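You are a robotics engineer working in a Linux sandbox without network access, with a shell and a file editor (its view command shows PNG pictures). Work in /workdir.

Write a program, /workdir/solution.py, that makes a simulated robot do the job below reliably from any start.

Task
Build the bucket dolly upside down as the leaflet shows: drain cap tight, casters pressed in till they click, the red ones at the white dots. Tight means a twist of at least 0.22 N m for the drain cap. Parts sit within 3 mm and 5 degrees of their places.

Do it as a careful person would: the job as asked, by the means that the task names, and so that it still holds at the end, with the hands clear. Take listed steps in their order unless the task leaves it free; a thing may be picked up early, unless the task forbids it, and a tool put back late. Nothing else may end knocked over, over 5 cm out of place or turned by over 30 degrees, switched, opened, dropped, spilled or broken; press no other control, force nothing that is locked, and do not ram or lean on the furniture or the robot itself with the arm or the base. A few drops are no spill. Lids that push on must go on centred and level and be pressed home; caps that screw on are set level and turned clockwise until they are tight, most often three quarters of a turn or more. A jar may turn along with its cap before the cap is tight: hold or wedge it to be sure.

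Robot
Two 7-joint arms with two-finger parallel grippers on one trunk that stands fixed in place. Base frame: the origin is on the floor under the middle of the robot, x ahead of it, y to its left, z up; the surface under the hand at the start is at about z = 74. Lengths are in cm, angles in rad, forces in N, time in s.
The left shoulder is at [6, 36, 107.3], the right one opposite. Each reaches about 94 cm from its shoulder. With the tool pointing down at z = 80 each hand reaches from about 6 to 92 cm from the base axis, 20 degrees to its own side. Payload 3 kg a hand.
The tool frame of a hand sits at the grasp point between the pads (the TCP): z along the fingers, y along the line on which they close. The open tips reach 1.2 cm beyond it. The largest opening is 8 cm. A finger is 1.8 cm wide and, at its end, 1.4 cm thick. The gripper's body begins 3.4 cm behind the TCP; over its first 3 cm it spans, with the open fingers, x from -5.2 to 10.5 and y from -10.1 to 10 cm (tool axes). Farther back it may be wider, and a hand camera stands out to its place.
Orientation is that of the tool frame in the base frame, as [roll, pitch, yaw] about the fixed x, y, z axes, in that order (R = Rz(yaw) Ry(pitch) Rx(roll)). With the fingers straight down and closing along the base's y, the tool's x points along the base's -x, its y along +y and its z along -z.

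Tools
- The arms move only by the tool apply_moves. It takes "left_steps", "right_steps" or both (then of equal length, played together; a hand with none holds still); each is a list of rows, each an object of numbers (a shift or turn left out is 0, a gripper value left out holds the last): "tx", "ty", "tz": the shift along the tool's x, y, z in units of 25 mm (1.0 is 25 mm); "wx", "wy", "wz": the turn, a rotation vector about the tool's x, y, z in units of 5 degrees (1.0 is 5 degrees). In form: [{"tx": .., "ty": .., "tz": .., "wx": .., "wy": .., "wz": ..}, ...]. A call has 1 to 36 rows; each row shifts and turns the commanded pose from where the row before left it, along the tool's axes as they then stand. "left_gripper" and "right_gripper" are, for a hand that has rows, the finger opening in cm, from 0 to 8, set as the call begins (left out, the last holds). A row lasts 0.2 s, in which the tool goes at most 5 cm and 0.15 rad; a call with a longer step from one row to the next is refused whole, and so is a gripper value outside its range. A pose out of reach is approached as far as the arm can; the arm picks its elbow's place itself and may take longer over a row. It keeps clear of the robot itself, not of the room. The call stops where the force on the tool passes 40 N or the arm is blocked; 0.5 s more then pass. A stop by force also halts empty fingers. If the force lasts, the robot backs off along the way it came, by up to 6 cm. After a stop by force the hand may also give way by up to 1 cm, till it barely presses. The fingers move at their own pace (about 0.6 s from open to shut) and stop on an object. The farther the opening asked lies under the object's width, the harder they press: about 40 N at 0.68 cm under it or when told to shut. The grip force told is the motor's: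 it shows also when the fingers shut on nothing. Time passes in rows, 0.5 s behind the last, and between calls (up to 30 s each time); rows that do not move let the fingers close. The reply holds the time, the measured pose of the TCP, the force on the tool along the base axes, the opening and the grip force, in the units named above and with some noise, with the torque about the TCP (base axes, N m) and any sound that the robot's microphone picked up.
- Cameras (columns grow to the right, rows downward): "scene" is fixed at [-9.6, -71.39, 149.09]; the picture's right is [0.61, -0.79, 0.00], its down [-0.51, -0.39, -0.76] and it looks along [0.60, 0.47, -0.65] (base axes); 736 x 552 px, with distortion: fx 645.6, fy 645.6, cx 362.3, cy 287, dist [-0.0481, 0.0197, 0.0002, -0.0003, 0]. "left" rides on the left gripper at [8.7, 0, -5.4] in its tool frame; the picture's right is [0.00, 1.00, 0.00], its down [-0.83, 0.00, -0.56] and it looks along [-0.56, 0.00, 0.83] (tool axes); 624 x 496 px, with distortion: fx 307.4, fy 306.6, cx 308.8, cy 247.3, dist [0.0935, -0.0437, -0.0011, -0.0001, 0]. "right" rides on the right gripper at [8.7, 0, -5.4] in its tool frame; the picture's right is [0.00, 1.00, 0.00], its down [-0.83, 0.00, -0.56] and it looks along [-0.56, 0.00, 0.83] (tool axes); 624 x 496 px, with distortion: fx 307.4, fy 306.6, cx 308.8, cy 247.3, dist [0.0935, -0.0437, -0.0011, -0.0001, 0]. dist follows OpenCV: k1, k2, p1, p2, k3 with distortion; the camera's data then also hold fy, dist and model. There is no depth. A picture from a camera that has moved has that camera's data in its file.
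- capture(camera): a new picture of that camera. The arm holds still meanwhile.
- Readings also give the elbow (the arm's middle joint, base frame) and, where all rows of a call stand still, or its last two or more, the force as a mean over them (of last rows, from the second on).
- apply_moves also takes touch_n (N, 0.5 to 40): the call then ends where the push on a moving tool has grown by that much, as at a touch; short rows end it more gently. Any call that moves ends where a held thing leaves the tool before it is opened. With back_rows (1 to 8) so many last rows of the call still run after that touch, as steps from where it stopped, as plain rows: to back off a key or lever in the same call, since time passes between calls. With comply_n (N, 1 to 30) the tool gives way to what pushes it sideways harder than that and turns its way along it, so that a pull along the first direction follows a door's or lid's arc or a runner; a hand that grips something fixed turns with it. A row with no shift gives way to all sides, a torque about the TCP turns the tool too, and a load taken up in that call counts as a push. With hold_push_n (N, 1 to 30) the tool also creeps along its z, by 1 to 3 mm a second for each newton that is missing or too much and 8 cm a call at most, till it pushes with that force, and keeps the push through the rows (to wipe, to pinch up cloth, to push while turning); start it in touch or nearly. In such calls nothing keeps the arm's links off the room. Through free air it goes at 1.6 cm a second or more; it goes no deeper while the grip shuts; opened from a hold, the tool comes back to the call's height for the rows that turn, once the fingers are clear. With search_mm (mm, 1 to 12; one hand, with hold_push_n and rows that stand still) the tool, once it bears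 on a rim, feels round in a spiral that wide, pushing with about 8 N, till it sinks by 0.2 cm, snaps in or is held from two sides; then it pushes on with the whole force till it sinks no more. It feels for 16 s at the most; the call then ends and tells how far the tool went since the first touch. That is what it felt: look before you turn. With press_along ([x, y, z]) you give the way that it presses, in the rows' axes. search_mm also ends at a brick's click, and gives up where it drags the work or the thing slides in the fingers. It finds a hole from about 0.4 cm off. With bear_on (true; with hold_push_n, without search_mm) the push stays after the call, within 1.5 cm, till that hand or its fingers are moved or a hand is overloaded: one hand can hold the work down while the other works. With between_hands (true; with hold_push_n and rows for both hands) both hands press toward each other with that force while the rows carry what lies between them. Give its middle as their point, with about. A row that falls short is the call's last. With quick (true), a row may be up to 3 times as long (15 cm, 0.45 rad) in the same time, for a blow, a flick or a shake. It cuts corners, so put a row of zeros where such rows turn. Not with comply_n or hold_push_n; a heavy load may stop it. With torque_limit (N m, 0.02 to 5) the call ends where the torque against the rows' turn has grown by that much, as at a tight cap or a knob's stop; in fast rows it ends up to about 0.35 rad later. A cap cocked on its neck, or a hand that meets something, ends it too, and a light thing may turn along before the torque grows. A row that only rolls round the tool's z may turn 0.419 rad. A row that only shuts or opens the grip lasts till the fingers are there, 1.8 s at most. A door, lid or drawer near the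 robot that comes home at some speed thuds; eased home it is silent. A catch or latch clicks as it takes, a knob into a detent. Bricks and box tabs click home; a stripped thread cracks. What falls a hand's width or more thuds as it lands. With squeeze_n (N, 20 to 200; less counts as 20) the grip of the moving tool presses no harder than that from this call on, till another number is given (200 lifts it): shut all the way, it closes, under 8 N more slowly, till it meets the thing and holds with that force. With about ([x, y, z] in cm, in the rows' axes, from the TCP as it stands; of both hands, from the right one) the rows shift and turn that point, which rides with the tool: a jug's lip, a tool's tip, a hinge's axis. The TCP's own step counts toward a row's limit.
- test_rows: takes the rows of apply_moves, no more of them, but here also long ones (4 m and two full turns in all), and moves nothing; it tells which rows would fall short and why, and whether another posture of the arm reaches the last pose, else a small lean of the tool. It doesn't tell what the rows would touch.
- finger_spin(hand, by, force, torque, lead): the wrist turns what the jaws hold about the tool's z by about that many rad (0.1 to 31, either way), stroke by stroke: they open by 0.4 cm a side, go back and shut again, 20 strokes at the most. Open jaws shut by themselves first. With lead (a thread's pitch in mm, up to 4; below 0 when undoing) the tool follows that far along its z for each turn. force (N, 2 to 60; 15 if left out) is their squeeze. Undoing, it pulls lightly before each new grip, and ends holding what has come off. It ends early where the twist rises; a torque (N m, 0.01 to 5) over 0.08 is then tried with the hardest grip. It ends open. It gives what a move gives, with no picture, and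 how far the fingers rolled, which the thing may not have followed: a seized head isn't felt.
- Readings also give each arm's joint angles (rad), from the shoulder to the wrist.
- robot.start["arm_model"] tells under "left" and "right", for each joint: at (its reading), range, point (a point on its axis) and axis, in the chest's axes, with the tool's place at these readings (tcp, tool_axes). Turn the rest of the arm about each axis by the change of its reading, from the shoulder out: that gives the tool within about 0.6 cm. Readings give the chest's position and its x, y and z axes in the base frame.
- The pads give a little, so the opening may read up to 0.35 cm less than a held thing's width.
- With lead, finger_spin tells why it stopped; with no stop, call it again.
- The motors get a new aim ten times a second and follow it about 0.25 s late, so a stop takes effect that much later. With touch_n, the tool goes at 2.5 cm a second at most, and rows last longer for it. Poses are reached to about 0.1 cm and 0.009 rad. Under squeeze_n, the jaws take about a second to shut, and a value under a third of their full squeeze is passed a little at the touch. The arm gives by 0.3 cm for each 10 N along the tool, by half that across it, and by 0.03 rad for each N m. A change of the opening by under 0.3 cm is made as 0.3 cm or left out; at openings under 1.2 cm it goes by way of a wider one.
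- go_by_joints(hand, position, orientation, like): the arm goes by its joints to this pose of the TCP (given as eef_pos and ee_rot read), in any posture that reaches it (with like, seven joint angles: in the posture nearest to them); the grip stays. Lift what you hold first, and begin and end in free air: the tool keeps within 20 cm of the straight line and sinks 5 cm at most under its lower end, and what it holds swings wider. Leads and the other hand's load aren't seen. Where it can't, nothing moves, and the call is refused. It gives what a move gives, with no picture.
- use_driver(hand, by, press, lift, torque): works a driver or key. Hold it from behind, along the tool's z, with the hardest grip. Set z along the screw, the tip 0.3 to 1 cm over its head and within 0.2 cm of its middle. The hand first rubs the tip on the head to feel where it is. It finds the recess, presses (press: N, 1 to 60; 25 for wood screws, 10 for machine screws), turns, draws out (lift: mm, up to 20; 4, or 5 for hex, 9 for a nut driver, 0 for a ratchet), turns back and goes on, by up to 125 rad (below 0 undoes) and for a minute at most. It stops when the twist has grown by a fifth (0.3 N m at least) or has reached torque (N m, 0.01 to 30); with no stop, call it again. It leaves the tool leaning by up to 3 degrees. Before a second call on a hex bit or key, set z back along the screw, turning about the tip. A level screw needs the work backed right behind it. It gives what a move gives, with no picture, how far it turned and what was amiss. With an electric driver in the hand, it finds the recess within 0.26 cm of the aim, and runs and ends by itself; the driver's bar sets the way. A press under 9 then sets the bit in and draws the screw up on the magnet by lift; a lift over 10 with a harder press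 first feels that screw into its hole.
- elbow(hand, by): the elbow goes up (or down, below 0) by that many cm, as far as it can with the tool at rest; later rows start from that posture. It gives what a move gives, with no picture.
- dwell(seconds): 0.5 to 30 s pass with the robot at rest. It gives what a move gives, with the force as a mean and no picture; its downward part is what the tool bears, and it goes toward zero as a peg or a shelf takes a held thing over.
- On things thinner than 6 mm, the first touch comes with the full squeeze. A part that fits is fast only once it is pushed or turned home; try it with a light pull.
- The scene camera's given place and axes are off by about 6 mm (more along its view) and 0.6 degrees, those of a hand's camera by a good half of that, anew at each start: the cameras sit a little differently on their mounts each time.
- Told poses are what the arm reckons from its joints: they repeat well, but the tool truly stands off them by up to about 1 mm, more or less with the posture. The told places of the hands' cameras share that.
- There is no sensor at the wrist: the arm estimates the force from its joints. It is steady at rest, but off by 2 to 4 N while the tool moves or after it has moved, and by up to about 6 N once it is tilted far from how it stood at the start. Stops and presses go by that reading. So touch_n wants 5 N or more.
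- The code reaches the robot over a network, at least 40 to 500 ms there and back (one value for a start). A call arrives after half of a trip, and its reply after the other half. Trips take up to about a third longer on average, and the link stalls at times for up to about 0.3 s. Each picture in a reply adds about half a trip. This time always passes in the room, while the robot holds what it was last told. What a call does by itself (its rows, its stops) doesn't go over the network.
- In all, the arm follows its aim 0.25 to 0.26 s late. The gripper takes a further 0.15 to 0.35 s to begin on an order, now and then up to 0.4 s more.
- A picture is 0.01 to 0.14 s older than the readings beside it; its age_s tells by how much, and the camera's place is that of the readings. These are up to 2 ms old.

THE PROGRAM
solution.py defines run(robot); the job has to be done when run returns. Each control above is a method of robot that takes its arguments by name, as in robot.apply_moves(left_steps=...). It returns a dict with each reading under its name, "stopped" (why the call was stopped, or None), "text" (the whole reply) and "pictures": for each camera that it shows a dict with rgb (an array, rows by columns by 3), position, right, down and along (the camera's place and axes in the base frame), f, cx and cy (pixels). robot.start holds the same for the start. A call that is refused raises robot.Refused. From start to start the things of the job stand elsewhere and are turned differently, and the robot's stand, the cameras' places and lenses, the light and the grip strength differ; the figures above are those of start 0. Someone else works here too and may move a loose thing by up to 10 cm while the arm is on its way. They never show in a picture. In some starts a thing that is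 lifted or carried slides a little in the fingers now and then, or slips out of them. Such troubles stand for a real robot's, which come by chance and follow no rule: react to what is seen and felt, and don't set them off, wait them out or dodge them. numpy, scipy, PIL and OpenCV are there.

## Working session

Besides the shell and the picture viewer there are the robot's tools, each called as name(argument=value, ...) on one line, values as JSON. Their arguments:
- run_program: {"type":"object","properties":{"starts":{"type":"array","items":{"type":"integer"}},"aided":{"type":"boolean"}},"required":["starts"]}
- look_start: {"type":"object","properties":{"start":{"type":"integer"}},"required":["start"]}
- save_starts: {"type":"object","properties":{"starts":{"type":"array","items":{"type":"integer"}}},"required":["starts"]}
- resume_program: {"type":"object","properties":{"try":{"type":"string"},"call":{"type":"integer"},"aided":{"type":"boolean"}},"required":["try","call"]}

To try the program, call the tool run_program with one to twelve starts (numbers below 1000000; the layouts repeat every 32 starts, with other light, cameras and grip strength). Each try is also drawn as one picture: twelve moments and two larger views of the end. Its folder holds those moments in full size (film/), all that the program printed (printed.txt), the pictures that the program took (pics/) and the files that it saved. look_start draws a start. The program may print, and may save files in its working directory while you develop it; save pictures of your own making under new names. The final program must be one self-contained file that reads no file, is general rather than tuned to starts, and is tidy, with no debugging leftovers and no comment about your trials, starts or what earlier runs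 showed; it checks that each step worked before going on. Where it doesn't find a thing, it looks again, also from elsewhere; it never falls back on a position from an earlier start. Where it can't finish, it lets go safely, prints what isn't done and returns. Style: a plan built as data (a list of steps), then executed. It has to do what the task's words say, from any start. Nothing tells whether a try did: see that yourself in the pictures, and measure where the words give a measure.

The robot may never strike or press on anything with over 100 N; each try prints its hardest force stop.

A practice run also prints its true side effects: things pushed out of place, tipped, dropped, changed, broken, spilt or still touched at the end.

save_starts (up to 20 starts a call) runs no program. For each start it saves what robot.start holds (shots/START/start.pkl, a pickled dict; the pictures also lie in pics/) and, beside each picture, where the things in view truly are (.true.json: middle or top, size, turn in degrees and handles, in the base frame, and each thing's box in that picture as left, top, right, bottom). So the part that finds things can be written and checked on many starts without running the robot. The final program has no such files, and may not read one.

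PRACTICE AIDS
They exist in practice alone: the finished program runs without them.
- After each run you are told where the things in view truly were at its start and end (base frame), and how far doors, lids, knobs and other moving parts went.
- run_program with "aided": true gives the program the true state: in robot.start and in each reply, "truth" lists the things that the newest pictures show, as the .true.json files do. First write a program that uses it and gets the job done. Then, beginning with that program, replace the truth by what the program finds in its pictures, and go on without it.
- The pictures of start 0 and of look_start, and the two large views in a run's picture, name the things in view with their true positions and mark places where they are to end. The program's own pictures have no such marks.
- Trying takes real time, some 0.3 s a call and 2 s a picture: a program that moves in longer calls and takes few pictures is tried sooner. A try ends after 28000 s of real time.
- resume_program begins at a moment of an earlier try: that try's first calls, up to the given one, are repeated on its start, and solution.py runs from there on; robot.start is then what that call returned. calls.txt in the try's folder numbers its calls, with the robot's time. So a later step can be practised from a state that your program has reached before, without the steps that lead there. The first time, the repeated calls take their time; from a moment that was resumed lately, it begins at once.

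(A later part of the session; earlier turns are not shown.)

run_program(starts=[0,1,2,3], aided=true)

```text
start 0: the program ran to its end; ended at 1180 s after 558 calls; force stops 0; side effects: none; picture: runs/020_start0/film.png
truly, at the start (base frame, cm): rubber bumper middle [64.4, -59.9, 74.8], turned 141.0 degrees; caster sleeve middle [63.2, -42.7, 75.5], turned 51.0 degrees; rubber bumper middle [52.6, -49.1, 74.8], turned 168.0 degrees; caster sleeve middle [73.4, -45.6, 75.5], turned 144.0 degrees; rubber bumper middle [51.7, -40.8, 74.8], turned -10.0 degrees; caster sleeve middle [43.5, -42.9, 75.5], turned -46.0 degrees; rubber bumper middle [44.9, -61.7, 74.8], turned -59.0 degrees; caster sleeve middle [39.9, -27.3, 75.5], turned 163.0 degrees; rubber bumper middle [55.0, -61.4, 74.8], turned -62.0 degrees; caster sleeve middle [69.1, -41.0, 75.5], turned 92.0 degrees; drain strainer middle [59.2, -49.3, 75.2], turned 113.0 degrees; drain gasket middle [86.5, -53.2, 74.4], turned -100.0 degrees; plain caster middle [42.5, 18.0, 75.5], turned 151.0 degrees; plain caster middle [45.5, 33.2, 75.5], turned -65.0 degrees; braked caster middle [54.0, 14.9, 78.8], turned -90.0 degrees; braked caster middle [71.1, 21.8, 78.8], turned 140.0 degrees
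truly, at the end (base frame, cm): rubber bumper middle [72.4, -11.5, 78.2], turned -167.0 degrees; caster sleeve middle [46.8, -19.9, 79.5], turned 77.0 degrees; rubber bumper middle [46.8, -19.9, 78.2], turned -150.0 degrees; caster sleeve middle [62.7, 2.0, 79.5], turned -174.0 degrees; rubber bumper middle [62.7, -25.1, 78.2], turned -10.0 degrees; caster sleeve middle [62.7, -25.1, 79.5], turned -23.0 degrees; rubber bumper middle [46.7, -3.2, 78.2], turned 8.0 degrees; caster sleeve middle [46.8, -3.2, 79.5], turned 175.0 degrees; rubber bumper middle [62.6, 2.0, 78.2], turned 103.0 degrees; caster sleeve middle [72.5, -11.5, 79.5], turned 111.0 degrees; drain gasket middle [58.2, -11.5, 77.8], turned 13.0 degrees; plain caster middle [62.7, -26.3, 83.1], turned -90.0 degrees; plain caster middle [62.7, 0.7, 83.1], turned -90.0 degrees; braked caster middle [46.8, -4.8, 83.1], turned -90.0 degrees; braked caster middle [46.8, -21.5, 83.1], turned -90.0 degrees; plain caster middle [72.5, -12.8, 83.1], turned -90.0 degrees
The dolly is built.

start 1: the program ran to its end; ended at 1439 s after 661 calls; force stops 0; side effects: none; picture: runs/020_start1/film.png
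truly, at the start (base frame, cm): rubber bumper middle [48.7, -48.4, 74.8], turned -53.0 degrees; caster sleeve middle [64.3, -35.1, 75.5], turned 137.0 degrees; rubber bumper middle [47.7, -28.0, 74.8], turned -11.0 degrees; caster sleeve middle [51.5, -19.5, 75.8], turned -90.0 degrees; rubber bumper middle [60.7, -27.3, 74.8], turned -73.0 degrees; caster sleeve middle [44.1, -37.7, 75.5], turned 158.0 degrees; rubber bumper middle [77.7, -33.3, 74.8], turned -178.0 degrees; caster sleeve middle [53.9, -29.8, 75.5], turned 98.0 degrees; rubber bumper middle [69.0, -27.3, 74.8], turned 93.0 degrees; caster sleeve middle [55.4, -38.3, 75.5], turned -2.0 degrees; drain strainer middle [79.6, 4.4, 75.2], turned 133.0 degrees; drain gasket middle [84.3, -21.9, 74.4], turned -152.0 degrees; plain caster middle [49.0, 39.2, 78.8], turned -90.0 degrees; plain caster middle [59.7, 50.9, 75.5], turned -155.0 degrees; braked caster middle [54.0, 29.9, 78.8], turned -90.0 degrees; braked caster middle [84.0, 34.8, 75.5], turned 97.0 degrees
truly, at the end (base frame, cm): rubber bumper middle [61.7, -9.6, 78.2], turned 5.0 degrees; rubber bumper middle [63.7, 17.3, 78.2], turned 31.0 degrees; rubber bumper middle [46.3, -3.5, 78.2], turned -58.0 degrees; caster sleeve middle [61.8, -9.7, 79.5], turned -166.0 degrees; rubber bumper middle [47.4, 13.2, 78.2], turned -146.0 degrees; rubber bumper middle [72.6, 3.1, 78.2], turned 110.0 degrees; drain gasket middle [58.3, 4.1, 77.8], turned 156.0 degrees; plain caster middle [61.7, -10.9, 83.1], turned -94.0 degrees; plain caster middle [63.6, 16.0, 83.1], turned -94.0 degrees; braked caster middle [47.4, 11.7, 83.1], turned -94.0 degrees; braked caster middle [46.2, -5.0, 83.1], turned -94.0 degrees; plain caster middle [72.5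, 1.9, 83.1], turned -94.0 degrees; drain cap middle [58.4, 4.1, 80.1], turned 50.0 degrees
Mishap: a grey caster does not go into its place.
The dolly is built.

start 2: the program ran to its end; ended at 1585 s after 737 calls; force stops 0; side effects: none; picture: runs/020_start2/film.png
truly, at the start (base frame, cm): rubber bumper middle [50.3, -41.0, 74.8], turned 49.0 degrees; caster sleeve middle [52.3, -25.8, 75.5], turned 85.0 degrees; rubber bumper middle [52.2, -54.4, 74.8], turned -65.0 degrees; caster sleeve middle [47.4, -30.5, 75.5], turned 95.0 degrees; rubber bumper middle [69.6, -51.3, 74.8], turned 0.0 degrees; caster sleeve middle [57.7, -38.2, 75.5], turned 147.0 degrees; rubber bumper middle [61.4, -47.9, 74.8], turned -25.0 degrees; caster sleeve middle [59.8, -56.5, 75.5], turned -57.0 degrees; rubber bumper middle [69.4, -37.8, 74.8], turned 1.0 degrees; caster sleeve middle [78.9, -34.2, 75.5], turned 102.0 degrees; drain strainer middle [85.7, -26.1, 75.2], turned -177.0 degrees; drain gasket middle [90.6, -28.9, 74.4], turned 104.0 degrees; plain caster middle [47.2, 28.4, 75.5], turned 180.0 degrees; plain caster middle [64.0, 29.2, 78.8], turned -90.0 degrees; braked caster middle [51.2, 14.0, 76.8], turned 8.0 degrees; braked caster middle [70.6, 33.4, 78.3], turned -73.0 degrees
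truly, at the end (base frame, cm): rubber bumper middle [50.3, -41.0, 74.8], turned 49.0 degrees; caster sleeve middle [52.3, -25.8, 75.5], turned 85.0 degrees; rubber bumper middle [52.2, -54.4, 74.8], turned -65.0 degrees; caster sleeve middle [47.4, -30.5, 75.5], turned 95.0 degrees; rubber bumper middle [69.6, -51.3, 74.8], turned 0.0 degrees; caster sleeve middle [57.7, -38.2, 75.5], turned 147.0 degrees; rubber bumper middle [61.4, -47.9, 74.8], turned -25.0 degrees; caster sleeve middle [59.8, -56.5, 75.5], turned -57.0 degrees; rubber bumper middle [69.4, -37.8, 74.8], turned 1.0 degrees; caster sleeve middle [78.9, -34.2, 75.5], turned 102.0 degrees; drain strainer middle [62.9, -5.8, 79.2], turned -90.0 degrees; drain gasket middle [63.0, -5.8, 79.1], turned 72.0 degrees; plain caster middle [47.2, 28.4, 75.5], turned 180.0 degrees; plain caster middle [64.0, 29.2, 78.8], turned -90.0 degrees; braked caster middle [51.2, 14.0, 76.8], turned 8.0 degrees; braked caster middle [70.6, 33.4, 78.3], turned -73.0 degrees
Mishap: no gasket is to be seen.
Mishap: no gasket is to be seen.
Mishap: no gasket is to be seen.
Mishap: no gasket is to be seen.
Mishap: no gasket is to be seen.
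Mishap: no gasket is to be seen.
Mishap: no gasket is to be seen.
Mishap: no gasket is to be seen.
Mishap: no gasket is to be seen.
Mishap: no gasket is to be seen.
Mishap: no gasket is to be seen.
Mishap: no gasket is to be seen.
Mishap: no gasket is to be seen.
Mishap: no gasket is to be seen.
Mishap: no gasket is to be seen.
Mishap: no gasket is to be seen.
Not done: gasket over the drain; drain cap screwed tight; bumper over socket 1; bumper over socket 2; bumper over socket 3; bumper over socket 4; bumper over socket 5; sleeve into socket 1; sleeve into socket 2; sleeve into socket 3; sleeve into socket 4; sleeve into socket 5; red caster into socket 3; red caster into socket 4; grey caster into socket 1; grey caster into socket 2; grey caster into socket 5

start 3: the program ran to its end; ended at 1124 s after 561 calls; force stops 0; side effects: none; picture: runs/020_start3/film.png
truly, at the start (base frame, cm): rubber bumper middle [52.5, -50.0, 74.8], turned 122.0 degrees; caster sleeve middle [55.0, -29.8, 75.5], turned 88.0 degrees; rubber bumper middle [40.6, -34.8, 74.8], turned -79.0 degrees; caster sleeve middle [36.4, -49.7, 75.5], turned 118.0 degrees; rubber bumper middle [65.1, -48.8, 74.8], turned 168.0 degrees; caster sleeve middle [60.8, -40.3, 75.5], turned 77.0 degrees; rubber bumper middle [68.2, -32.4, 74.8], turned 166.0 degrees; caster sleeve middle [44.8, -45.8, 75.5], turned -131.0 degrees; rubber bumper middle [52.6, -36.5, 74.8], turned 69.0 degrees; caster sleeve middle [47.9, -29.9, 75.5], turned -76.0 degrees; drain strainer middle [77.4, -20.4, 75.2], turned -5.0 degrees; drain gasket middle [83.2, -23.7, 74.4], turned -88.0 degrees; braked caster middle [49.0, 24.9, 78.8], turned -90.0 degrees; braked caster middle [67.2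, 42.0, 75.5], turned -100.0 degrees; plain caster middle [59.0, 25.2, 78.8], turned -90.0 degrees; drain cap middle [78.3, -38.4, 75.9], turned 156.0 degrees
truly, at the end (base frame, cm): rubber bumper middle [57.1, 13.3, 78.2], turned -114.0 degrees; caster sleeve middle [57.1, 13.3, 79.5], turned 123.0 degrees; rubber bumper middle [67.3, -0.1, 78.2], turned -167.0 degrees; caster sleeve middle [67.2, 0.0, 79.5], turned -36.0 degrees; plain caster middle [58.4, 13.4, 83.2], turned 4.0 degrees; plain caster middle [67.2, -1.3, 83.1], turned -89.0 degrees
Mishap: a grey caster did not come away: stopped in row 7 (right hand): the held thing left the tool; the commanded pose is now the measured one.
Not done: grey caster into socket 2; grey caster into socket 5
```

```bash
cd /workdir; grep "carry_out: \|MISHAP\|end real" runs/020_start2/log.txt | cut -c1-200 | head -40; echo; grep "carry_out: \|MISHAP\|end real" runs/020_start3/log.txt | cut -c1-200; cat tmp/v.sh; cat tmp/trace.py
```

```text
  71  carry_out: ===== strainer into the drain  real 229s cpu 76s
  87  carry_out: ===== gasket over the drain  real 264s cpu 77s
 101  carry_out: ===== gasket over the drain  real 287s cpu 79s
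 122  carry_out: ===== gasket over the drain  real 318s cpu 81s
 164   MISHAP no gasket is to be seen
 164  carry_out: ===== gasket over the drain  real 367s cpu 87s
 204   MISHAP no gasket is to be seen
 204  carry_out: ===== gasket over the drain  real 416s cpu 92s
 240   MISHAP no gasket is to be seen
 240  carry_out: ===== gasket over the drain  real 460s cpu 97s
 276   MISHAP no gasket is to be seen
 276  carry_out: ===== gasket over the drain  real 504s cpu 101s
 320   MISHAP no gasket is to be seen
 320  carry_out: ===== gasket over the drain  real 562s cpu 107s
 356   MISHAP no gasket is to be seen
 356  carry_out: ===== gasket over the drain  real 612s cpu 112s
 392   MISHAP no gasket is to be seen
 392  carry_out: ===== gasket over the drain  real 663s cpu 117s
 428   MISHAP no gasket is to be seen
 428  carry_out: ===== gasket over the drain  real 715s cpu 121s
 472   MISHAP no gasket is to be seen
 472  carry_out: ===== gasket over the drain  real 773s cpu 126s
 508   MISHAP no gasket is to be seen
 508  carry_out: ===== gasket over the drain  real 818s cpu 130s
 544   MISHAP no gasket is to be seen
 544  carry_out: ===== gasket over the drain  real 858s cpu 134s
 584   MISHAP no gasket is to be seen
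 584  carry_out: ===== gasket over the drain  real 905s cpu 139s
 624   MISHAP no gasket is to be seen
 624  carry_out: ===== gasket over the drain  real 949s cpu 143s
 660   MISHAP no gasket is to be seen
 660  carry_out: ===== gasket over the drain  real 989s cpu 147s
 696   MISHAP no gasket is to be seen
 696  carry_out: ===== gasket over the drain  real 1030s cpu 151s
 736   MISHAP no gasket is to be seen
 737  end real 1076s cpu 155s rss 491

  50  carry_out: ===== strainer into the drain  real 176s cpu 69s
  65  carry_out: ===== gasket over the drain  real 207s cpu 70s
  80  carry_out: ===== drain cap screwed tight  real 229s cpu 71s
  82  carry_out: ===== drain cap screwed tight  real 231s cpu 72s
 133  carry_out: ===== bumper over socket 1  real 397s cpu 74s
 149  carry_out: ===== bumper over socket 2  real 425s cpu 76s
 164  carry_out: ===== bumper over socket 3  real 454s cpu 78s
 180  carry_out: ===== bumper over socket 4  real 479s cpu 80s
 183  carry_out: ===== bumper over socket 4  real 486s cpu 80s
 208  carry_out: ===== bumper over socket 5  real 534s cpu 82s
 226  carry_out: ===== sleeve into socket 1  real 564s cpu 84s
 229  carry_out: ===== sleeve into socket 1  real 572s cpu 85s
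 247  carry_out: ===== sleeve into socket 2  real 612s cpu 87s
 278  carry_out: ===== sleeve into socket 3  real 708s cpu 89s
 297  carry_out: ===== sleeve into socket 4  real 752s cpu 90s
 313  carry_out: ===== sleeve into socket 5  real 790s cpu 92s
 328  carry_out: ===== red caster into socket 3  real 823s cpu 93s
 348  carry_out: ===== red caster into socket 4  real 898s cpu 95s
 353  carry_out: ===== red caster into socket 4  real 905s cpu 96s
 370  carry_out: ===== red caster into socket 4  real 929s cpu 98s
 386  carry_out: ===== red caster into socket 4  real 957s cpu 99s
 402  carry_out: ===== grey caster into socket 1  real 1006s cpu 100s
 423  carry_out: ===== grey caster into socket 2  real 1089s cpu 102s
 441  carry_out: ===== grey caster into socket 2  real 1117s cpu 104s
 449    MISHAP a grey caster did not come away: stopped in row 7 (right hand): the held thing left the tool; the commanded pose is now the measured one
 450  carry_out: ===== grey caster into socket 2  real 1128s cpu 106s
 499  carry_out: ===== grey caster into socket 2  real 1272s cpu 110s
 504  carry_out: ===== grey caster into socket 2  real 1279s cpu 111s
 508  carry_out: ===== grey caster into socket 2  real 1283s cpu 112s
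 512  carry_out: ===== grey caster into socket 2  real 1287s cpu 113s
 516  carry_out: ===== grey caster into socket 2  real 1291s cpu 114s
 520  carry_out: ===== grey caster into socket 2  real 1295s cpu 115s
 524  carry_out: ===== grey caster into socket 2  real 1298s cpu 116s
 528  carry_out: ===== grey caster into socket 2  real 1302s cpu 117s
 532  carry_out: ===== grey caster into socket 2  real 1306s cpu 118s
 536  carry_out: ===== grey caster into socket 2  real 1309s cpu 119s
 540  carry_out: ===== grey caster into socket 2  real 1313s cpu 120s
 544  carry_out: ===== grey caster into socket 2  real 1318s cpu 121s
 548  carry_out: ===== grey caster into socket 2  real 1322s cpu 122s
 552  carry_out: ===== grey caster into socket 2  real 1325s cpu 123s
 556  carry_out: ===== grey caster into socket 2  real 1329s cpu 124s
 561  end real 1335s cpu 126s rss 481
#!/bin/bash
# v.sh RUN from to [grep-v pattern] : compact log
awk -v a=$2 -v b=$3 '$1>=a && $1<=b' /workdir/runs/$1/log.txt | grep -v " look \| refine = base${4:+\|$4}" | sed -e "s/'[a-z]*_gripper'/g/; s/'//g; s/np.float64//g; s/, /,/g; s/  */ /g; s/squeeze_n: 200,//; s/ hand)/)/; s/out of reach,approached as far as the arm can/OOR/" | cut -c1-${W:-200}


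# ---- development trace
import pickle, time, traceback, json
np.set_printoptions(precision=2, suppress=True, linewidth=220)
_log = open('log.txt', 'w'); _S = dict(n=0, cell=None, depth=0, looks=[], truth=[], t0=time.time())
def L(*a): print(f"{_S['n']:4d}", ' ' * _S['depth'], *a, file=_log, flush=True)
def fmt(T): return f"{T[:3,3].round(2).tolist()} up{T[:3,2].round(2).tolist()} yaw{np.degrees(np.arctan2(T[1,0],T[0,0])):.1f}"
NAMES={'bumper':'rubber bumper','sleeve':'caster sleeve','strainer':'drain strainer','gasket':'drain gasket','drain cap':'drain cap','grey caster':'plain caster','red caster':'braked caster','base':'base'}
def terr(kind, T):
    c = apply(T, kind.model.middle)
    tr = [t for t in _S['truth'] if NAMES.get(kind.name, '?') in t['name']]
    if not tr: return ''
    t = min(tr, key=lambda t: np.linalg.norm(c - t['centre']))
    if kind in CASTERS: P = apply(T, kind.model.points); c = (P.min(0) + P.max(0)) / 2; c = apply(T, kind.model.middle)
    return f"TRUTH d{(c - t['centre']).round(2).tolist()} tilt{t['tilt']} yaw{t['yaw']}" if np.linalg.norm(c - t['centre']) < 12 else ''
_call = Cell.call
def call(self, name, **k):
    _S['cell'] = self; _S['n'] += 1
    if _S['n'] > _S.get('n0', 0) + 1000: raise SystemError('too many calls')
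    r = _call(self, name, **k)
    if name == 'capture':
        _S['truth'] = r.get('truth') or []
        return r
    h = 'left' if 'left_steps' in k or k.get('hand') == 'left' else 'right'
    txt = ';'.join(l for l in r['text'].split('\n') if not l.startswith(('left_', 'right_', 'chest', 'time', 'stops so', 'left joints', 'right joints')))
    opts = {a: (round(b, 2) if isinstance(b, float) else b) for a, b in k.items() if not a.endswith('steps') and a != 'press_along'}
    L(f". {h[0]}{len(k.get(h+'_steps', []))}", opts or '', f"p{r[h+'_eef_pos']} F{r[h+'_ft_force']} Mz{r[h+'_moment'][2]} w{r[h+'_gripper_width']} t{r['time']}", f"q{np.round(r[h+'_joint angles'],1).tolist()}".replace(' ','') if len(k.get(h+'_steps', [])) > 2 and 'touch_n' not in k else '', txt.replace('the force on the tool changed by as much as was asked','TOUCH').split('; the commanded')[0][:200], ' '.join(l for l in r['text'].split('\n') if 'heard' in l))
    return r
Cell.call = call
_look = Arm.look
def look(self):
    v = _look(self)
    _S['looks'].append(dict(n=_S['n'], hand=self.side, tool=self.tool, opening=self.opening, correction=self.correction, neutral=self.neutral, truth=_S['truth'],
        load=(self.load.kind.name, self.inside) if self.load else None, things=[(t.kind.name, t.T, t.home) for t in self.cell.things]))
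    pickle.dump(_S['looks'], open('looks.pkl', 'wb'))
    v.n = _S['n']; L('look', self.side, self.tool[:3, 3].round(1))
    return v
Arm.look = look
def wrap(owner, name, before=None, after=None):
    f = getattr(owner, name) if owner else globals()[name]
    def g(*a, **k):
        if before: L(f"{name}:", before(*a, **k))
        _S['depth'] += 1
        try: r = f(*a, **k)
        except Mishap as m:
            if not getattr(m, 'told', 0): L('MISHAP', m); m.told = 1
            raise
        finally: _S['depth'] -= 1
        if after: L(f"{name} =", after(r, *a, **k))
        return r
    setattr(owner, name, g) if owner else globals().__setitem__(name, g)
    return f, g
th = lambda t: f"{t.kind.name} r{t.rating:.2f} {fmt(t.T)} {terr(t.kind, t.T)}" if t else None
lean = lambda T: int(np.degrees(np.arccos(-T[2, 2].clip(-1, 1))))
mv = lambda m: f"{m.thing.kind.name} at {m.thing.middle.round(1)} {m.arm.side} cost {m.cost:.1f} w{m.width:.2f}/{m.wide:.2f} lean {lean(m.thing.T @ m.grasp)},{lean(m.berth.T @ m.goal)} -> {m.berth.host.kind.name if m.berth.host else 'table'} {m.berth.T[:3,3].round(1)}"
wrap(None, 'refine', after=lambda r, kind, T, *a, **k: f'base {r.rating:.2f} {r.T[:2,3]}' if kind is K_BASE else th(r) + f" moved {(r.T - T)[:3,3].round(2)} {np.degrees(turn_vector(r.T[:3,:3] @ T[:3,:3].T)).round(1)}")
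wrap(None, 'find_all', after=lambda r, kind, *a, **k: f"{kind.name} " + ' '.join(f"{t.middle.round(0)}r{t.rating:.2f}" for t in r))
wrap(None, 'calibrate', after=lambda r, m, T, views, *a: f"{fmt(r[0])} C{r[1][:3,3].round(2)} {np.degrees(turn_vector(r[1][:3,:3])).round(2)} {np.array([support(m, r[0], [v]) for v in views])}")
wrap(Cell, 'find_floor', after=lambda r, *a: th(r)); wrap(Cell, 'find_leaflet', after=lambda r, *a: th(r))
def _b(c, floor, views): _S['T'] = floor.T; return floor.kind.name
wrap(Cell, 'refit', after=lambda r, c, floor, views: f"{fmt(floor.T)} s{support(floor.kind.model, floor.T, views, [t.solid for t in c.things if t.berth] + [(a.load.kind.model, a.held) for a in c.arms if a.load]):.2f}")
wrap(Cell, 'locate', after=lambda r, c, t, v: f"{r} {th(t)}")
wrap(Cell, 'examine', before=lambda c, t: th(t), after=lambda r, *a: th(r))
wrap(Cell, 'seek', before=lambda c: [(k.name, c.missing(k)) for k in STOCK if c.missing(k)])
wrap(None, 'sighted', before=lambda c, m: mv(m), after=lambda r, *a: r)
for _n in ('take', 'enter', 'set_down'): wrap(None, _n, before=lambda *a: '')
wrap(None, 'tamp', before=lambda *a: '', after=lambda r, *a: r); wrap(None, 'put_away', before=lambda *a: '')
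def _b(arm, views): _S['in'] = arm.inside; return 'PRIOR ' + terr(arm.load.kind, arm.held)[6:]
wrap(None, 'regard_load', before=_b, after=lambda r, arm, v: f"in tool: d{(apply(arm.inside, arm.load.kind.model.middle) - apply(_S['in'], arm.load.kind.model.middle)).round(2)} {np.degrees(turn_vector(arm.inside[:3,:3] @ _S['in'][:3,:3].T)).round(1)}")
wrap(None, 'finger_offset', after=lambda r, *a: r[:3, 3].round(3)); wrap(Cell, 'unwind', before=lambda c, a: a.side)
wrap(None, 'aim', after=lambda r, *a: fmt(r))
wrap(None, 'seated', after=lambda r, *a: r)
_fit = fit
def fit(model, T, views, *a, **k):
    import sys
    r = _fit(model, T, views, *a, **k); who = sys._getframe(1).f_code.co_name
    if who in ('seated', 'regard_load'):
        kind = [q for q in STOCK if q.model is model][0]; o = a[2] if len(a) > 2 else ()
        L('snug', f"r{rated(kind, r, views, o).rating:.2f} moved {(r - T)[:3,3].round(2)} yaw {np.degrees(turn_vector(r[:3,:3] @ T[:3,:3].T))[2]:.1f}", terr(kind, r), 'PRIOR', terr(kind, T)[6:28])
    return r
wrap(None, 'run_down', after=lambda r, *a: r); wrap(None, 'tighten', after=lambda r, *a: r)
def _step(c, s):
    pickle.dump(dict(n=_S['n'], task=s.task, things=[(t.kind.name, t.T, t.rating, t.berth.local if t.berth else None, t.home) for t in c.things], arms=[(a.correction, a.neutral, a.offset) for a in c.arms], span=c.span), open(f"state{_S['n']:04d}.pkl", 'wb'))
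    return f"===== {s.task}  real {time.time() - _S['t0']:.0f}s cpu {time.process_time():.0f}s"
wrap(None, 'carry_out', before=_step)
wrap(None, 'lay_out', before=lambda c: '=====')
_run = run
def run(robot):
    try:
        if RESUME:
            st = pickle.loads(RESUME); _S['n'] = _S['n0'] = st['n']
            kinds = {k.name: k for k in FLOORS + (K_LEAFLET,) + tuple(STOCK)}
            def bearings(cell):
                cell.things = [Thing(kinds[n], T, r, b, home) for n, T, r, b, home in st['things']]
                cell.base = cell.things[0]
                for t in cell.things: t.berth = None if t.berth is None else Berth(t.berth, cell.base)
                for a, s in zip(cell.arms, st['arms']): a.correction, a.neutral, a.offset = (*s, pose())[:3]
                cell.note_span(); cell.span = st.get('span', cell.span)
            globals()['get_bearings'] = lambda c: bearings(c) or True; globals()['lay_out'] = lambda c: True
            _persist = persist; skip = [s.task for s in PLAN[:[s.task for s in PLAN].index(st['task'])]]
            globals()['persist'] = lambda c, n, f, *a: True if a and a[0].task in skip else _persist(c, n, f, *a)
        if STOP:
            _co = carry_out
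            def co(c, s):
                if s.task.startswith(STOP): raise SystemError('stop')
                return _co(c, s)
            globals()['carry_out'] = co
        _run(robot)
    except Exception:
        L(traceback.format_exc()); print(traceback.format_exc()[-200:])
    L(f"end real {time.time() - _S['t0']:.0f}s cpu {time.process_time():.0f}s rss {__import__('resource').getrusage(0).ru_maxrss // 1000}")
```

View /workdir/runs/020_start0/film.png

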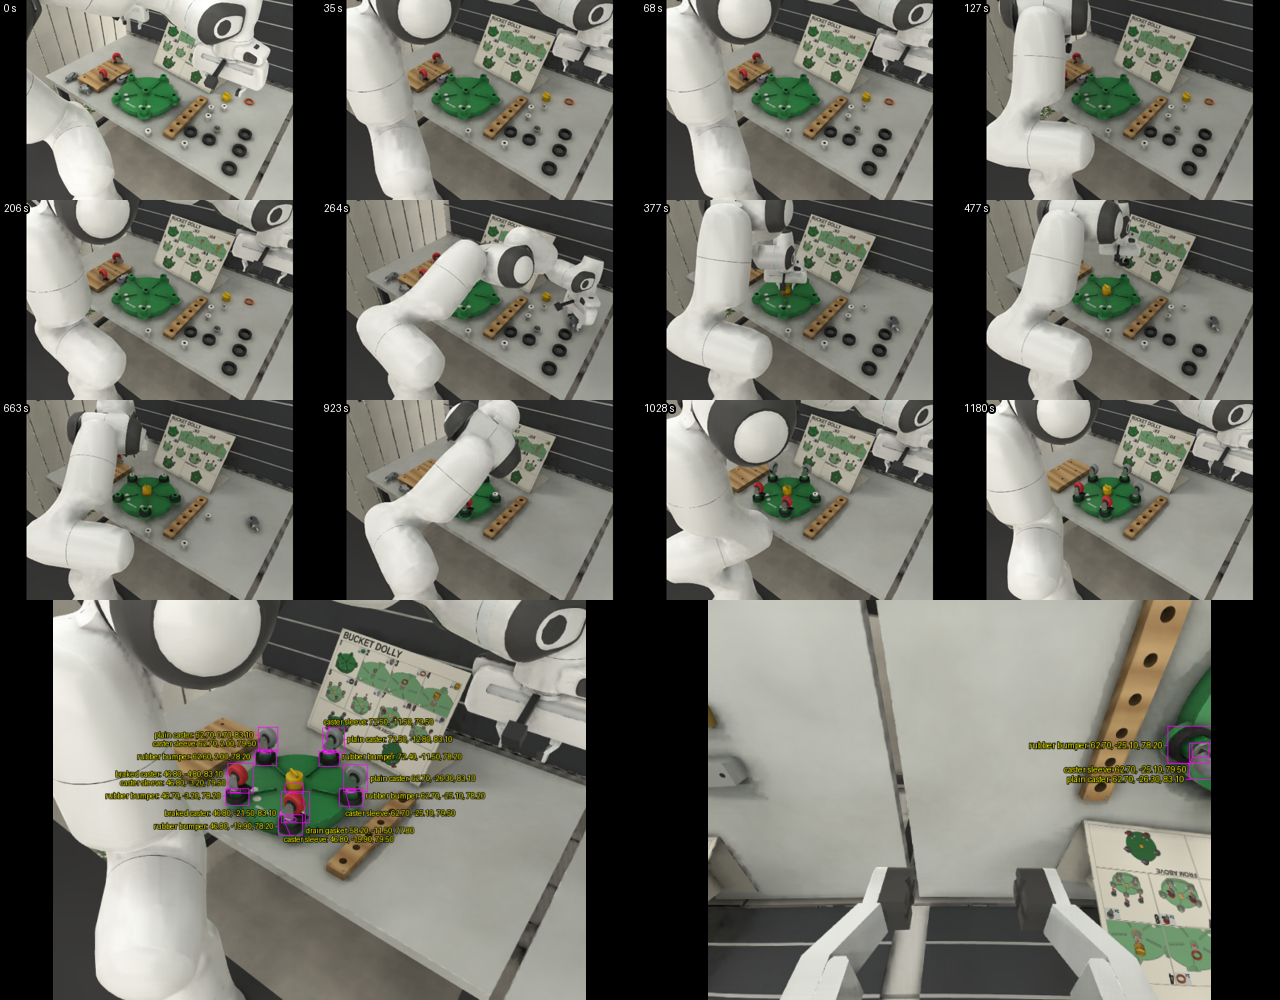

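```bash
cd /workdir && W=220 tmp/v.sh 020_start2 87 170
```

```text
 87 refit = [62.81,-6.12,74.0] up[0.0,-0.0,1.0] yaw-0.3 s0.72
 87 snug r0.37 moved [-0.01 0.02 0.01] yaw -0.0 TRUTH d[-0.1,-0.2,-0.09] tilt0 yaw-89.0 PRIOR d[-0.09,-0.22,-0.1] 
 87 seated = True
 87 carry_out: ===== gasket over the drain real 264s cpu 77s
 87 sighted: gasket at [ 90.5 -29. 74.4] right cost 9.7 w0.62/1.92 lean 22,22 -> table [ 79.9 -48.9 74. ]
 88 . r17 {g: 1.92} p[87.29,-27.89,81.5] F[1.5,0.0,0.1] Mz-0.21 w1.92 t288.6 q[-0.1,1.1,0.3,1.2,-0.6,0.6,-2.5] 
 89 refine = gasket r0.73 [90.41,-29.18,73.96] up[0.0,0.0,1.0] yaw-9.0 TRUTH d[-0.18,-0.28,-0.05] tilt0 yaw104.0 moved [-0.05 -0.21 -0.04] [ 0. -0. 0.]
 89 locate = True gasket r0.72 [90.42,-29.18,74.0] up[0.0,0.0,1.0] yaw-9.0 TRUTH d[-0.17,-0.28,-0.01] tilt0 yaw104.0
 89 sighted = True
 89 take: 
 90 . r5 {g: 1.92} p[90.04,-30.86,77.01] F[1.9,0.6,-0.4] Mz-0.18 w1.92 t291.5 q[-0.1,1.3,0.3,0.9,-0.6,0.6,-2.6] 
 91 . r5 {touch_n: 8} p[90.01,-30.95,75.59] F[2.0,0.2,0.0] Mz-0.09 w1.92 t293.7 
 92 . r1 {g: 0.0} p[90.0,-30.92,75.61] F[0.8,-1.7,1.6] Mz0.01 w0.55 t295.2 
 92 set_down: 
 92 enter: 
 93 . r8 {touch_n: 20} p[90.06,-30.95,78.65] F[2.0,-0.4,0.7] Mz-0.18 w0.55 t297.8 
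 93 aim = [78.05,-49.28,75.75] up[0.1,-0.38,-0.92] yaw-75.0
 94 . r17 p[77.98,-49.11,78.91] F[1.3,-0.7,1.0] Mz-0.19 w0.55 t302.2 q[-0.1,0.9,-0.0,1.5,-0.6,0.7,-1.5] 
 95 . r1 p[78.05,-49.16,78.93] F[1.1,0.0,1.1] Mz-0.24 w0.55 t303.4 
 96 . r1 p[78.17,-49.16,78.96] F[1.8,1.0,0.1] Mz-0.18 w0.55 t304.6 
 97 . r27 {touch_n: 7} p[78.16,-49.18,75.65] F[1.5,0.0,0.6] Mz-0.19 w0.55 t310.7 stopped in row 25 (right): TOUCH 
 98 . r1 {g: 1.92} p[78.16,-49.18,75.65] F[1.4,-0.2,1.0] Mz-0.14 w1.96 t312.2 
 99 . r5 p[78.13,-49.14,79.08] F[1.7,-0.8,0.9] Mz-0.11 w1.96 t314.2 q[-0.1,0.9,-0.0,1.5,-0.6,0.7,-1.5] 
 100 . r3 p[78.11,-45.26,81.6] F[1.3,0.0,-0.1] Mz-0.13 w1.96 t316.0 q[-0.1,0.8,-0.0,1.5,-0.5,0.7,-1.5] 
 101 refine = gasket r0.83 [79.8,-48.68,74.0] up[0.0,-0.0,1.0] yaw-75.1 TRUTH d[-0.29,-0.09,-0.0] tilt0 yaw44.0 moved [-0.08 0.2 0. ] [0. 0. 0.]
 101 locate = True gasket r0.83 [79.8,-48.68,74.0] up[0.0,-0.0,1.0] yaw-75.1 TRUTH d[-0.29,-0.09,-0.0] tilt0 yaw44.0
 101 carry_out: ===== gasket over the drain real 287s cpu 79s
 101 sighted: gasket at [ 79.8 -48.7 74.4] right cost 1.7 w0.75/2.05 lean 0,0 -> base [62.8 -6.1 77.4]
 102 . r18 {g: 2.05} p[79.91,-46.98,81.27] F[1.6,0.1,0.7] Mz-0.05 w1.96 t321.8 q[-0.1,0.9,-0.1,1.3,0.1,0.9,-0.2] 
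 103 refine = gasket r0.78 [79.87,-48.54,74.0] up[0.0,-0.0,1.0] yaw-75.2 TRUTH d[-0.22,0.05,-0.0] tilt0 yaw44.0 moved [0.07 0.14 0. ] [ 0. 0. -0.]
 103 locate = True gasket r0.78 [79.88,-48.54,74.0] up[0.0,-0.0,1.0] yaw-75.1 TRUTH d[-0.22,0.05,-0.0] tilt0 yaw44.0
 103 sighted = True
 103 take: 
 104 . r4 {g: 2.05} p[79.97,-46.87,76.83] F[1.7,-0.9,0.7] Mz-0.11 w1.96 t324.5 q[-0.1,1.0,-0.1,1.2,0.1,0.9,-0.2] 
 105 . r6 {touch_n: 8} p[80.0,-46.83,75.35] F[2.7,-0.2,0.7] Mz-0.11 w1.96 t326.7 
 106 . r1 {g: 0.0} p[80.0,-46.82,75.35] F[2.7,-0.2,0.8] Mz-0.11 w0.67 t328.3 
 106 enter: 
 107 . r8 {touch_n: 20} p[80.0,-46.85,78.37] F[1.9,1.0,-0.7] Mz-0.13 w0.67 t330.8 
 108 . r14 p[62.12,-4.58,88.91] F[0.7,0.7,-0.3] Mz-0.11 w0.67 t334.8 q[0.4,0.5,0.1,1.8,-0.1,0.8,0.0] 
 109 regard_load: PRIOR d[-0.13,-0.22,0.05] tilt0 yaw74.0
 109 regard_load = in tool: d[0. 0. 0.] [0. 0. 0.]
 109 refit = [62.84,-6.03,74.0] up[0.0,-0.0,1.0] yaw-0.3 s0.71
 109 aim = [61.94,-4.46,78.94] up[-0.0,0.0,-1.0] yaw-150.3
 110 . r5 p[62.06,-4.48,82.22] F[1.9,0.0,0.8] Mz-0.21 w0.67 t337.7 q[0.4,0.6,0.1,1.8,-0.1,0.7,0.1] 
 111 . r24 {touch_n: 7} p[62.11,-4.45,81.44] F[2.6,0.3,0.6] Mz-0.08 w0.67 t340.4 stopped in row 9 (right): TOUCH 
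 112 . r1 p[62.12,-4.45,81.54] F[2.2,-0.3,0.0] Mz-0.17 w0.67 t341.6 
 113 . r1 {g: 2.05} p[62.12,-4.45,81.54] F[2.3,-0.3,0.2] Mz-0.17 w2.07 t343.0 
 114 . r5 p[62.12,-4.46,85.07] F[1.2,1.0,0.4] Mz-0.17 w2.07 t344.9 q[0.4,0.6,0.1,1.8,-0.1,0.7,0.0] 
 115 . r2 p[62.05,-4.49,88.03] F[1.3,1.0,1.0] Mz-0.08 w2.07 t346.5 
 116 refit = [62.85,-6.02,74.0] up[0.0,-0.0,1.0] yaw-0.3 s0.73
 116 snug r0.22 moved [-0. -0. -0.] yaw 0.0 TRUTH d[-0.15,-0.13,-1.36] tilt19 yaw73.0 PRIOR d[-0.15,-0.12,-1.36]
 116 seated = False
 116 tamp: 
 117 . r3 {g: 3.5} p[63.02,-6.05,83.15] F[1.6,-0.7,0.1] Mz-0.1 w3.48 t349.2 q[0.4,0.6,0.1,1.8,-0.1,0.7,0.0] 
 118 . r30 {touch_n: 10} p[63.09,-6.11,80.95] F[2.1,0.2,0.5] Mz-0.06 w3.48 t353.8 stopped in row 18 (right): TOUCH 
 119 . r15 {touch_n: 10} p[63.1,-6.04,80.93] F[1.8,0.5,0.7] Mz-0.12 w3.48 t355.8 stopped in row 5 (right): TOUCH 
 120 . r5 p[62.98,-6.03,84.26] F[2.0,1.3,-0.4] Mz-0.11 w3.48 t357.8 q[0.4,0.6,0.1,1.8,-0.1,0.7,0.0] 
 120 tamp = False
 121 . r3 p[71.04,-6.09,87.27] F[1.2,-0.3,-0.6] Mz-0.14 w3.48 t359.5 q[0.4,0.7,0.1,1.5,-0.1,0.9,-0.0] 
 122 refit = [62.8,-5.9,74.0] up[0.0,-0.0,1.0] yaw-0.2 s0.64
 122 snug r0.26 moved [ 0. -0. -0.] yaw 0.0 TRUTH d[-0.19,-0.1,-1.26] tilt16 yaw72.0 PRIOR d[-0.19,-0.1,-1.26] 
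 122 seated = False
 122 carry_out: ===== gasket over the drain real 318s cpu 81s
 122 seek: [(gasket,1)]
 123 . r15 {g: 8.0} p[60.9,-2.74,96.59] F[1.1,1.0,-1.6] Mz-0.1 w7.99 t364.8 q[0.5,0.4,-0.0,1.8,0.3,1.0,1.4] 
 125 . r15 {g: 8.0} p[54.99,-10.56,94.88] F[1.9,0.6,-0.7] Mz-0.14 w7.99 t369.6 q[0.4,0.2,0.1,2.2,-0.0,0.8,-0.0] 
 127 . r19 {g: 8.0} p[65.97,-7.64,96.6] F[2.1,0.2,-0.4] Mz-0.19 w7.99 t375.2 q[0.3,0.4,0.3,1.8,-0.4,0.8,-1.9] 
 128 find_all = gasket 
 129 . r23 p[56.11,-60.15,109.71] F[2.0,0.1,-0.7] Mz-0.19 w7.99 t382.2 q[-0.2,0.0,-0.2,2.0,0.0,1.1,-0.4] 
 130 . l8 {g: 8.0} p[51.78,55.94,103.56] F[0.7,0.3,0.7] Mz0.08 w7.99 t384.8 q[0.6,0.1,-1.1,2.1,0.1,1.3,0.1] 
 132 . l7 {g: 8.0} p[75.78,52.92,103.61] F[1.0,0.1,-0.3] Mz0.09 w7.99 t388.1 q[0.1,0.9,-0.7,0.8,0.6,1.8,0.2] 
 134 . l8 {g: 8.0} p[75.86,22.99,103.53] F[0.1,1.5,-0.8] Mz0.01 w7.99 t391.7 q[0.5,0.8,-0.7,1.1,0.6,1.6,0.5] 
 136 . l7 {g: 8.0} p[51.71,25.91,103.68] F[0.8,0.7,0.7] Mz0.01 w7.99 t394.9 q[1.1,-0.2,-0.9,2.2,0.1,1.2,0.8] 
 138 . l9 p[55.86,60.06,109.72] F[2.8,0.4,-0.5] Mz-0.04 w7.99 t398.5 q[1.2,-0.1,-1.6,2.0,-0.1,1.2,-0.3] 
 139 . r13 {g: 8.0} p[51.94,-9.04,103.46] F[-0.2,0.4,0.1] Mz-0.2 w7.99 t402.3 q[0.2,0.1,0.3,2.0,-0.1,1.3,-0.0] 
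 141 . r6 {g: 8.0} p[73.16,-10.05,103.5] F[0.7,0.5,1.0] Mz-0.06 w7.99 t405.4 q[0.3,0.9,0.2,0.8,-0.2,1.7,-0.2] 
 143 . r8 {g: 8.0} p[76.07,-41.11,103.61] F[1.1,0.9,0.2] Mz-0.14 w7.99 t408.8 q[-0.1,0.7,0.1,1.1,-0.2,1.5,-0.6] 
 145 . r7 {g: 8.0} p[51.95,-40.99,103.37] F[0.7,0.1,0.7] Mz-0.2 w7.99 t412.1 q[-0.2,-0.1,0.1,2.3,-0.2,1.2,-0.6] 
 146 find_all = gasket 
 146 find_all = gasket 
 147 . r8 p[56.12,-60.12,109.86] F[1.9,0.2,0.5] Mz-0.14 w7.99 t416.3 q[-0.3,0.0,-0.1,2.0,0.0,1.2,-0.4] 
 148 . l8 {g: 8.0} p[51.61,34.07,103.49] F[1.7,1.3,-0.1] Mz0.01 w7.99 t419.2 q[1.1,-0.2,-1.0,2.2,-0.3,1.2,-0.3] 
 150 . l7 {g: 8.0} p[75.89,31.08,103.63] F[0.6,0.6,1.3] Mz-0.01 w7.99 t422.5 q[0.6,0.8,-0.8,1.1,0.4,1.6,-0.7] 
 152 . l8 {g: 8.0} p[70.44,3.66,103.53] F[0.7,0.3,0.3] Mz-0.01 w7.99 t426.1 q[0.8,1.0,-0.7,0.8,0.5,1.8,-0.3] 
 154 . l6 {g: 8.0} p[51.82,4.02,103.64] F[0.3,1.2,0.0] Mz-0.07 w7.99 t429.1 q[1.4,0.3,-0.9,1.8,0.2,1.4,-0.2] 
 156 . l14 p[55.89,60.08,109.91] F[1.6,1.2,0.9] Mz-0.06 w7.99 t433.9 q[1.2,-0.4,-1.5,2.0,-0.4,1.2,-0.2] 
 157 . r8 {g: 8.0} p[51.86,-31.07,103.41] F[1.1,1.1,0.2] Mz-0.09 w7.99 t436.7 q[-0.1,-0.1,0.2,2.3,0.2,1.2,0.6] 
 159 . r7 {g: 8.0} p[75.89,-31.24,103.53] F[1.2,0.8,-0.2] Mz-0.12 w7.99 t439.9 q[-0.1,0.7,0.1,1.1,0.1,1.5,0.6] 
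 161 . r8 {g: 8.0} p[72.92,-62.05,103.49] F[2.4,1.1,0.8] Mz-0.1 w7.99 t443.4 q[-0.4,0.8,0.0,0.9,0.0,1.7,0.2] 
 163 . r6 {g: 8.0} p[51.91,-63.0,103.55] F[1.8,0.3,0.4] Mz-0.18 w7.99 t446.7 q[-0.5,0.1,-0.1,2.0,0.0,1.3,0.1] 
 164 find_all = gasket 
 164 find_all = gasket 
 164 MISHAP no gasket is to be seen
 164 carry_out: ===== gasket over the drain real 367s cpu 87s
 164 seek: [(gasket,1)]
 165 . r8 p[56.16,-60.01,109.86] F[1.4,-0.4,-0.6] Mz-0.08 w7.99 t451.3 q[-0.4,0.0,-0.0,2.0,-0.0,1.1,-0.4] 
 166 . l5 {g: 8.0} p[49.05,44.86,103.64] F[2.5,0.5,-0.2] Mz0.01 w7.99 t453.4 q[1.0,-0.4,-1.2,2.3,-0.4,1.3,0.1] 
 168 . l7 {g: 8.0} p[73.07,42.1,103.48] F[1.3,-1.4,-0.2] Mz0.11 w7.99 t456.9 q[2.5,-0.8,-2.2,1.2,-0.6,1.7,0.2] 
 168 unwind: left
 169 . l1 p[73.01,42.16,103.56] F[0.8,0.4,0.4] Mz0.05 w7.99 t458.1 
 170 . l6 p[55.62,32.52,113.89] F[1.6,-0.4,-0.4] Mz-0.11 w7.99 t461.2 q[1.8,0.2,-1.8,1.9,0.1,1.5,-0.1] 
```

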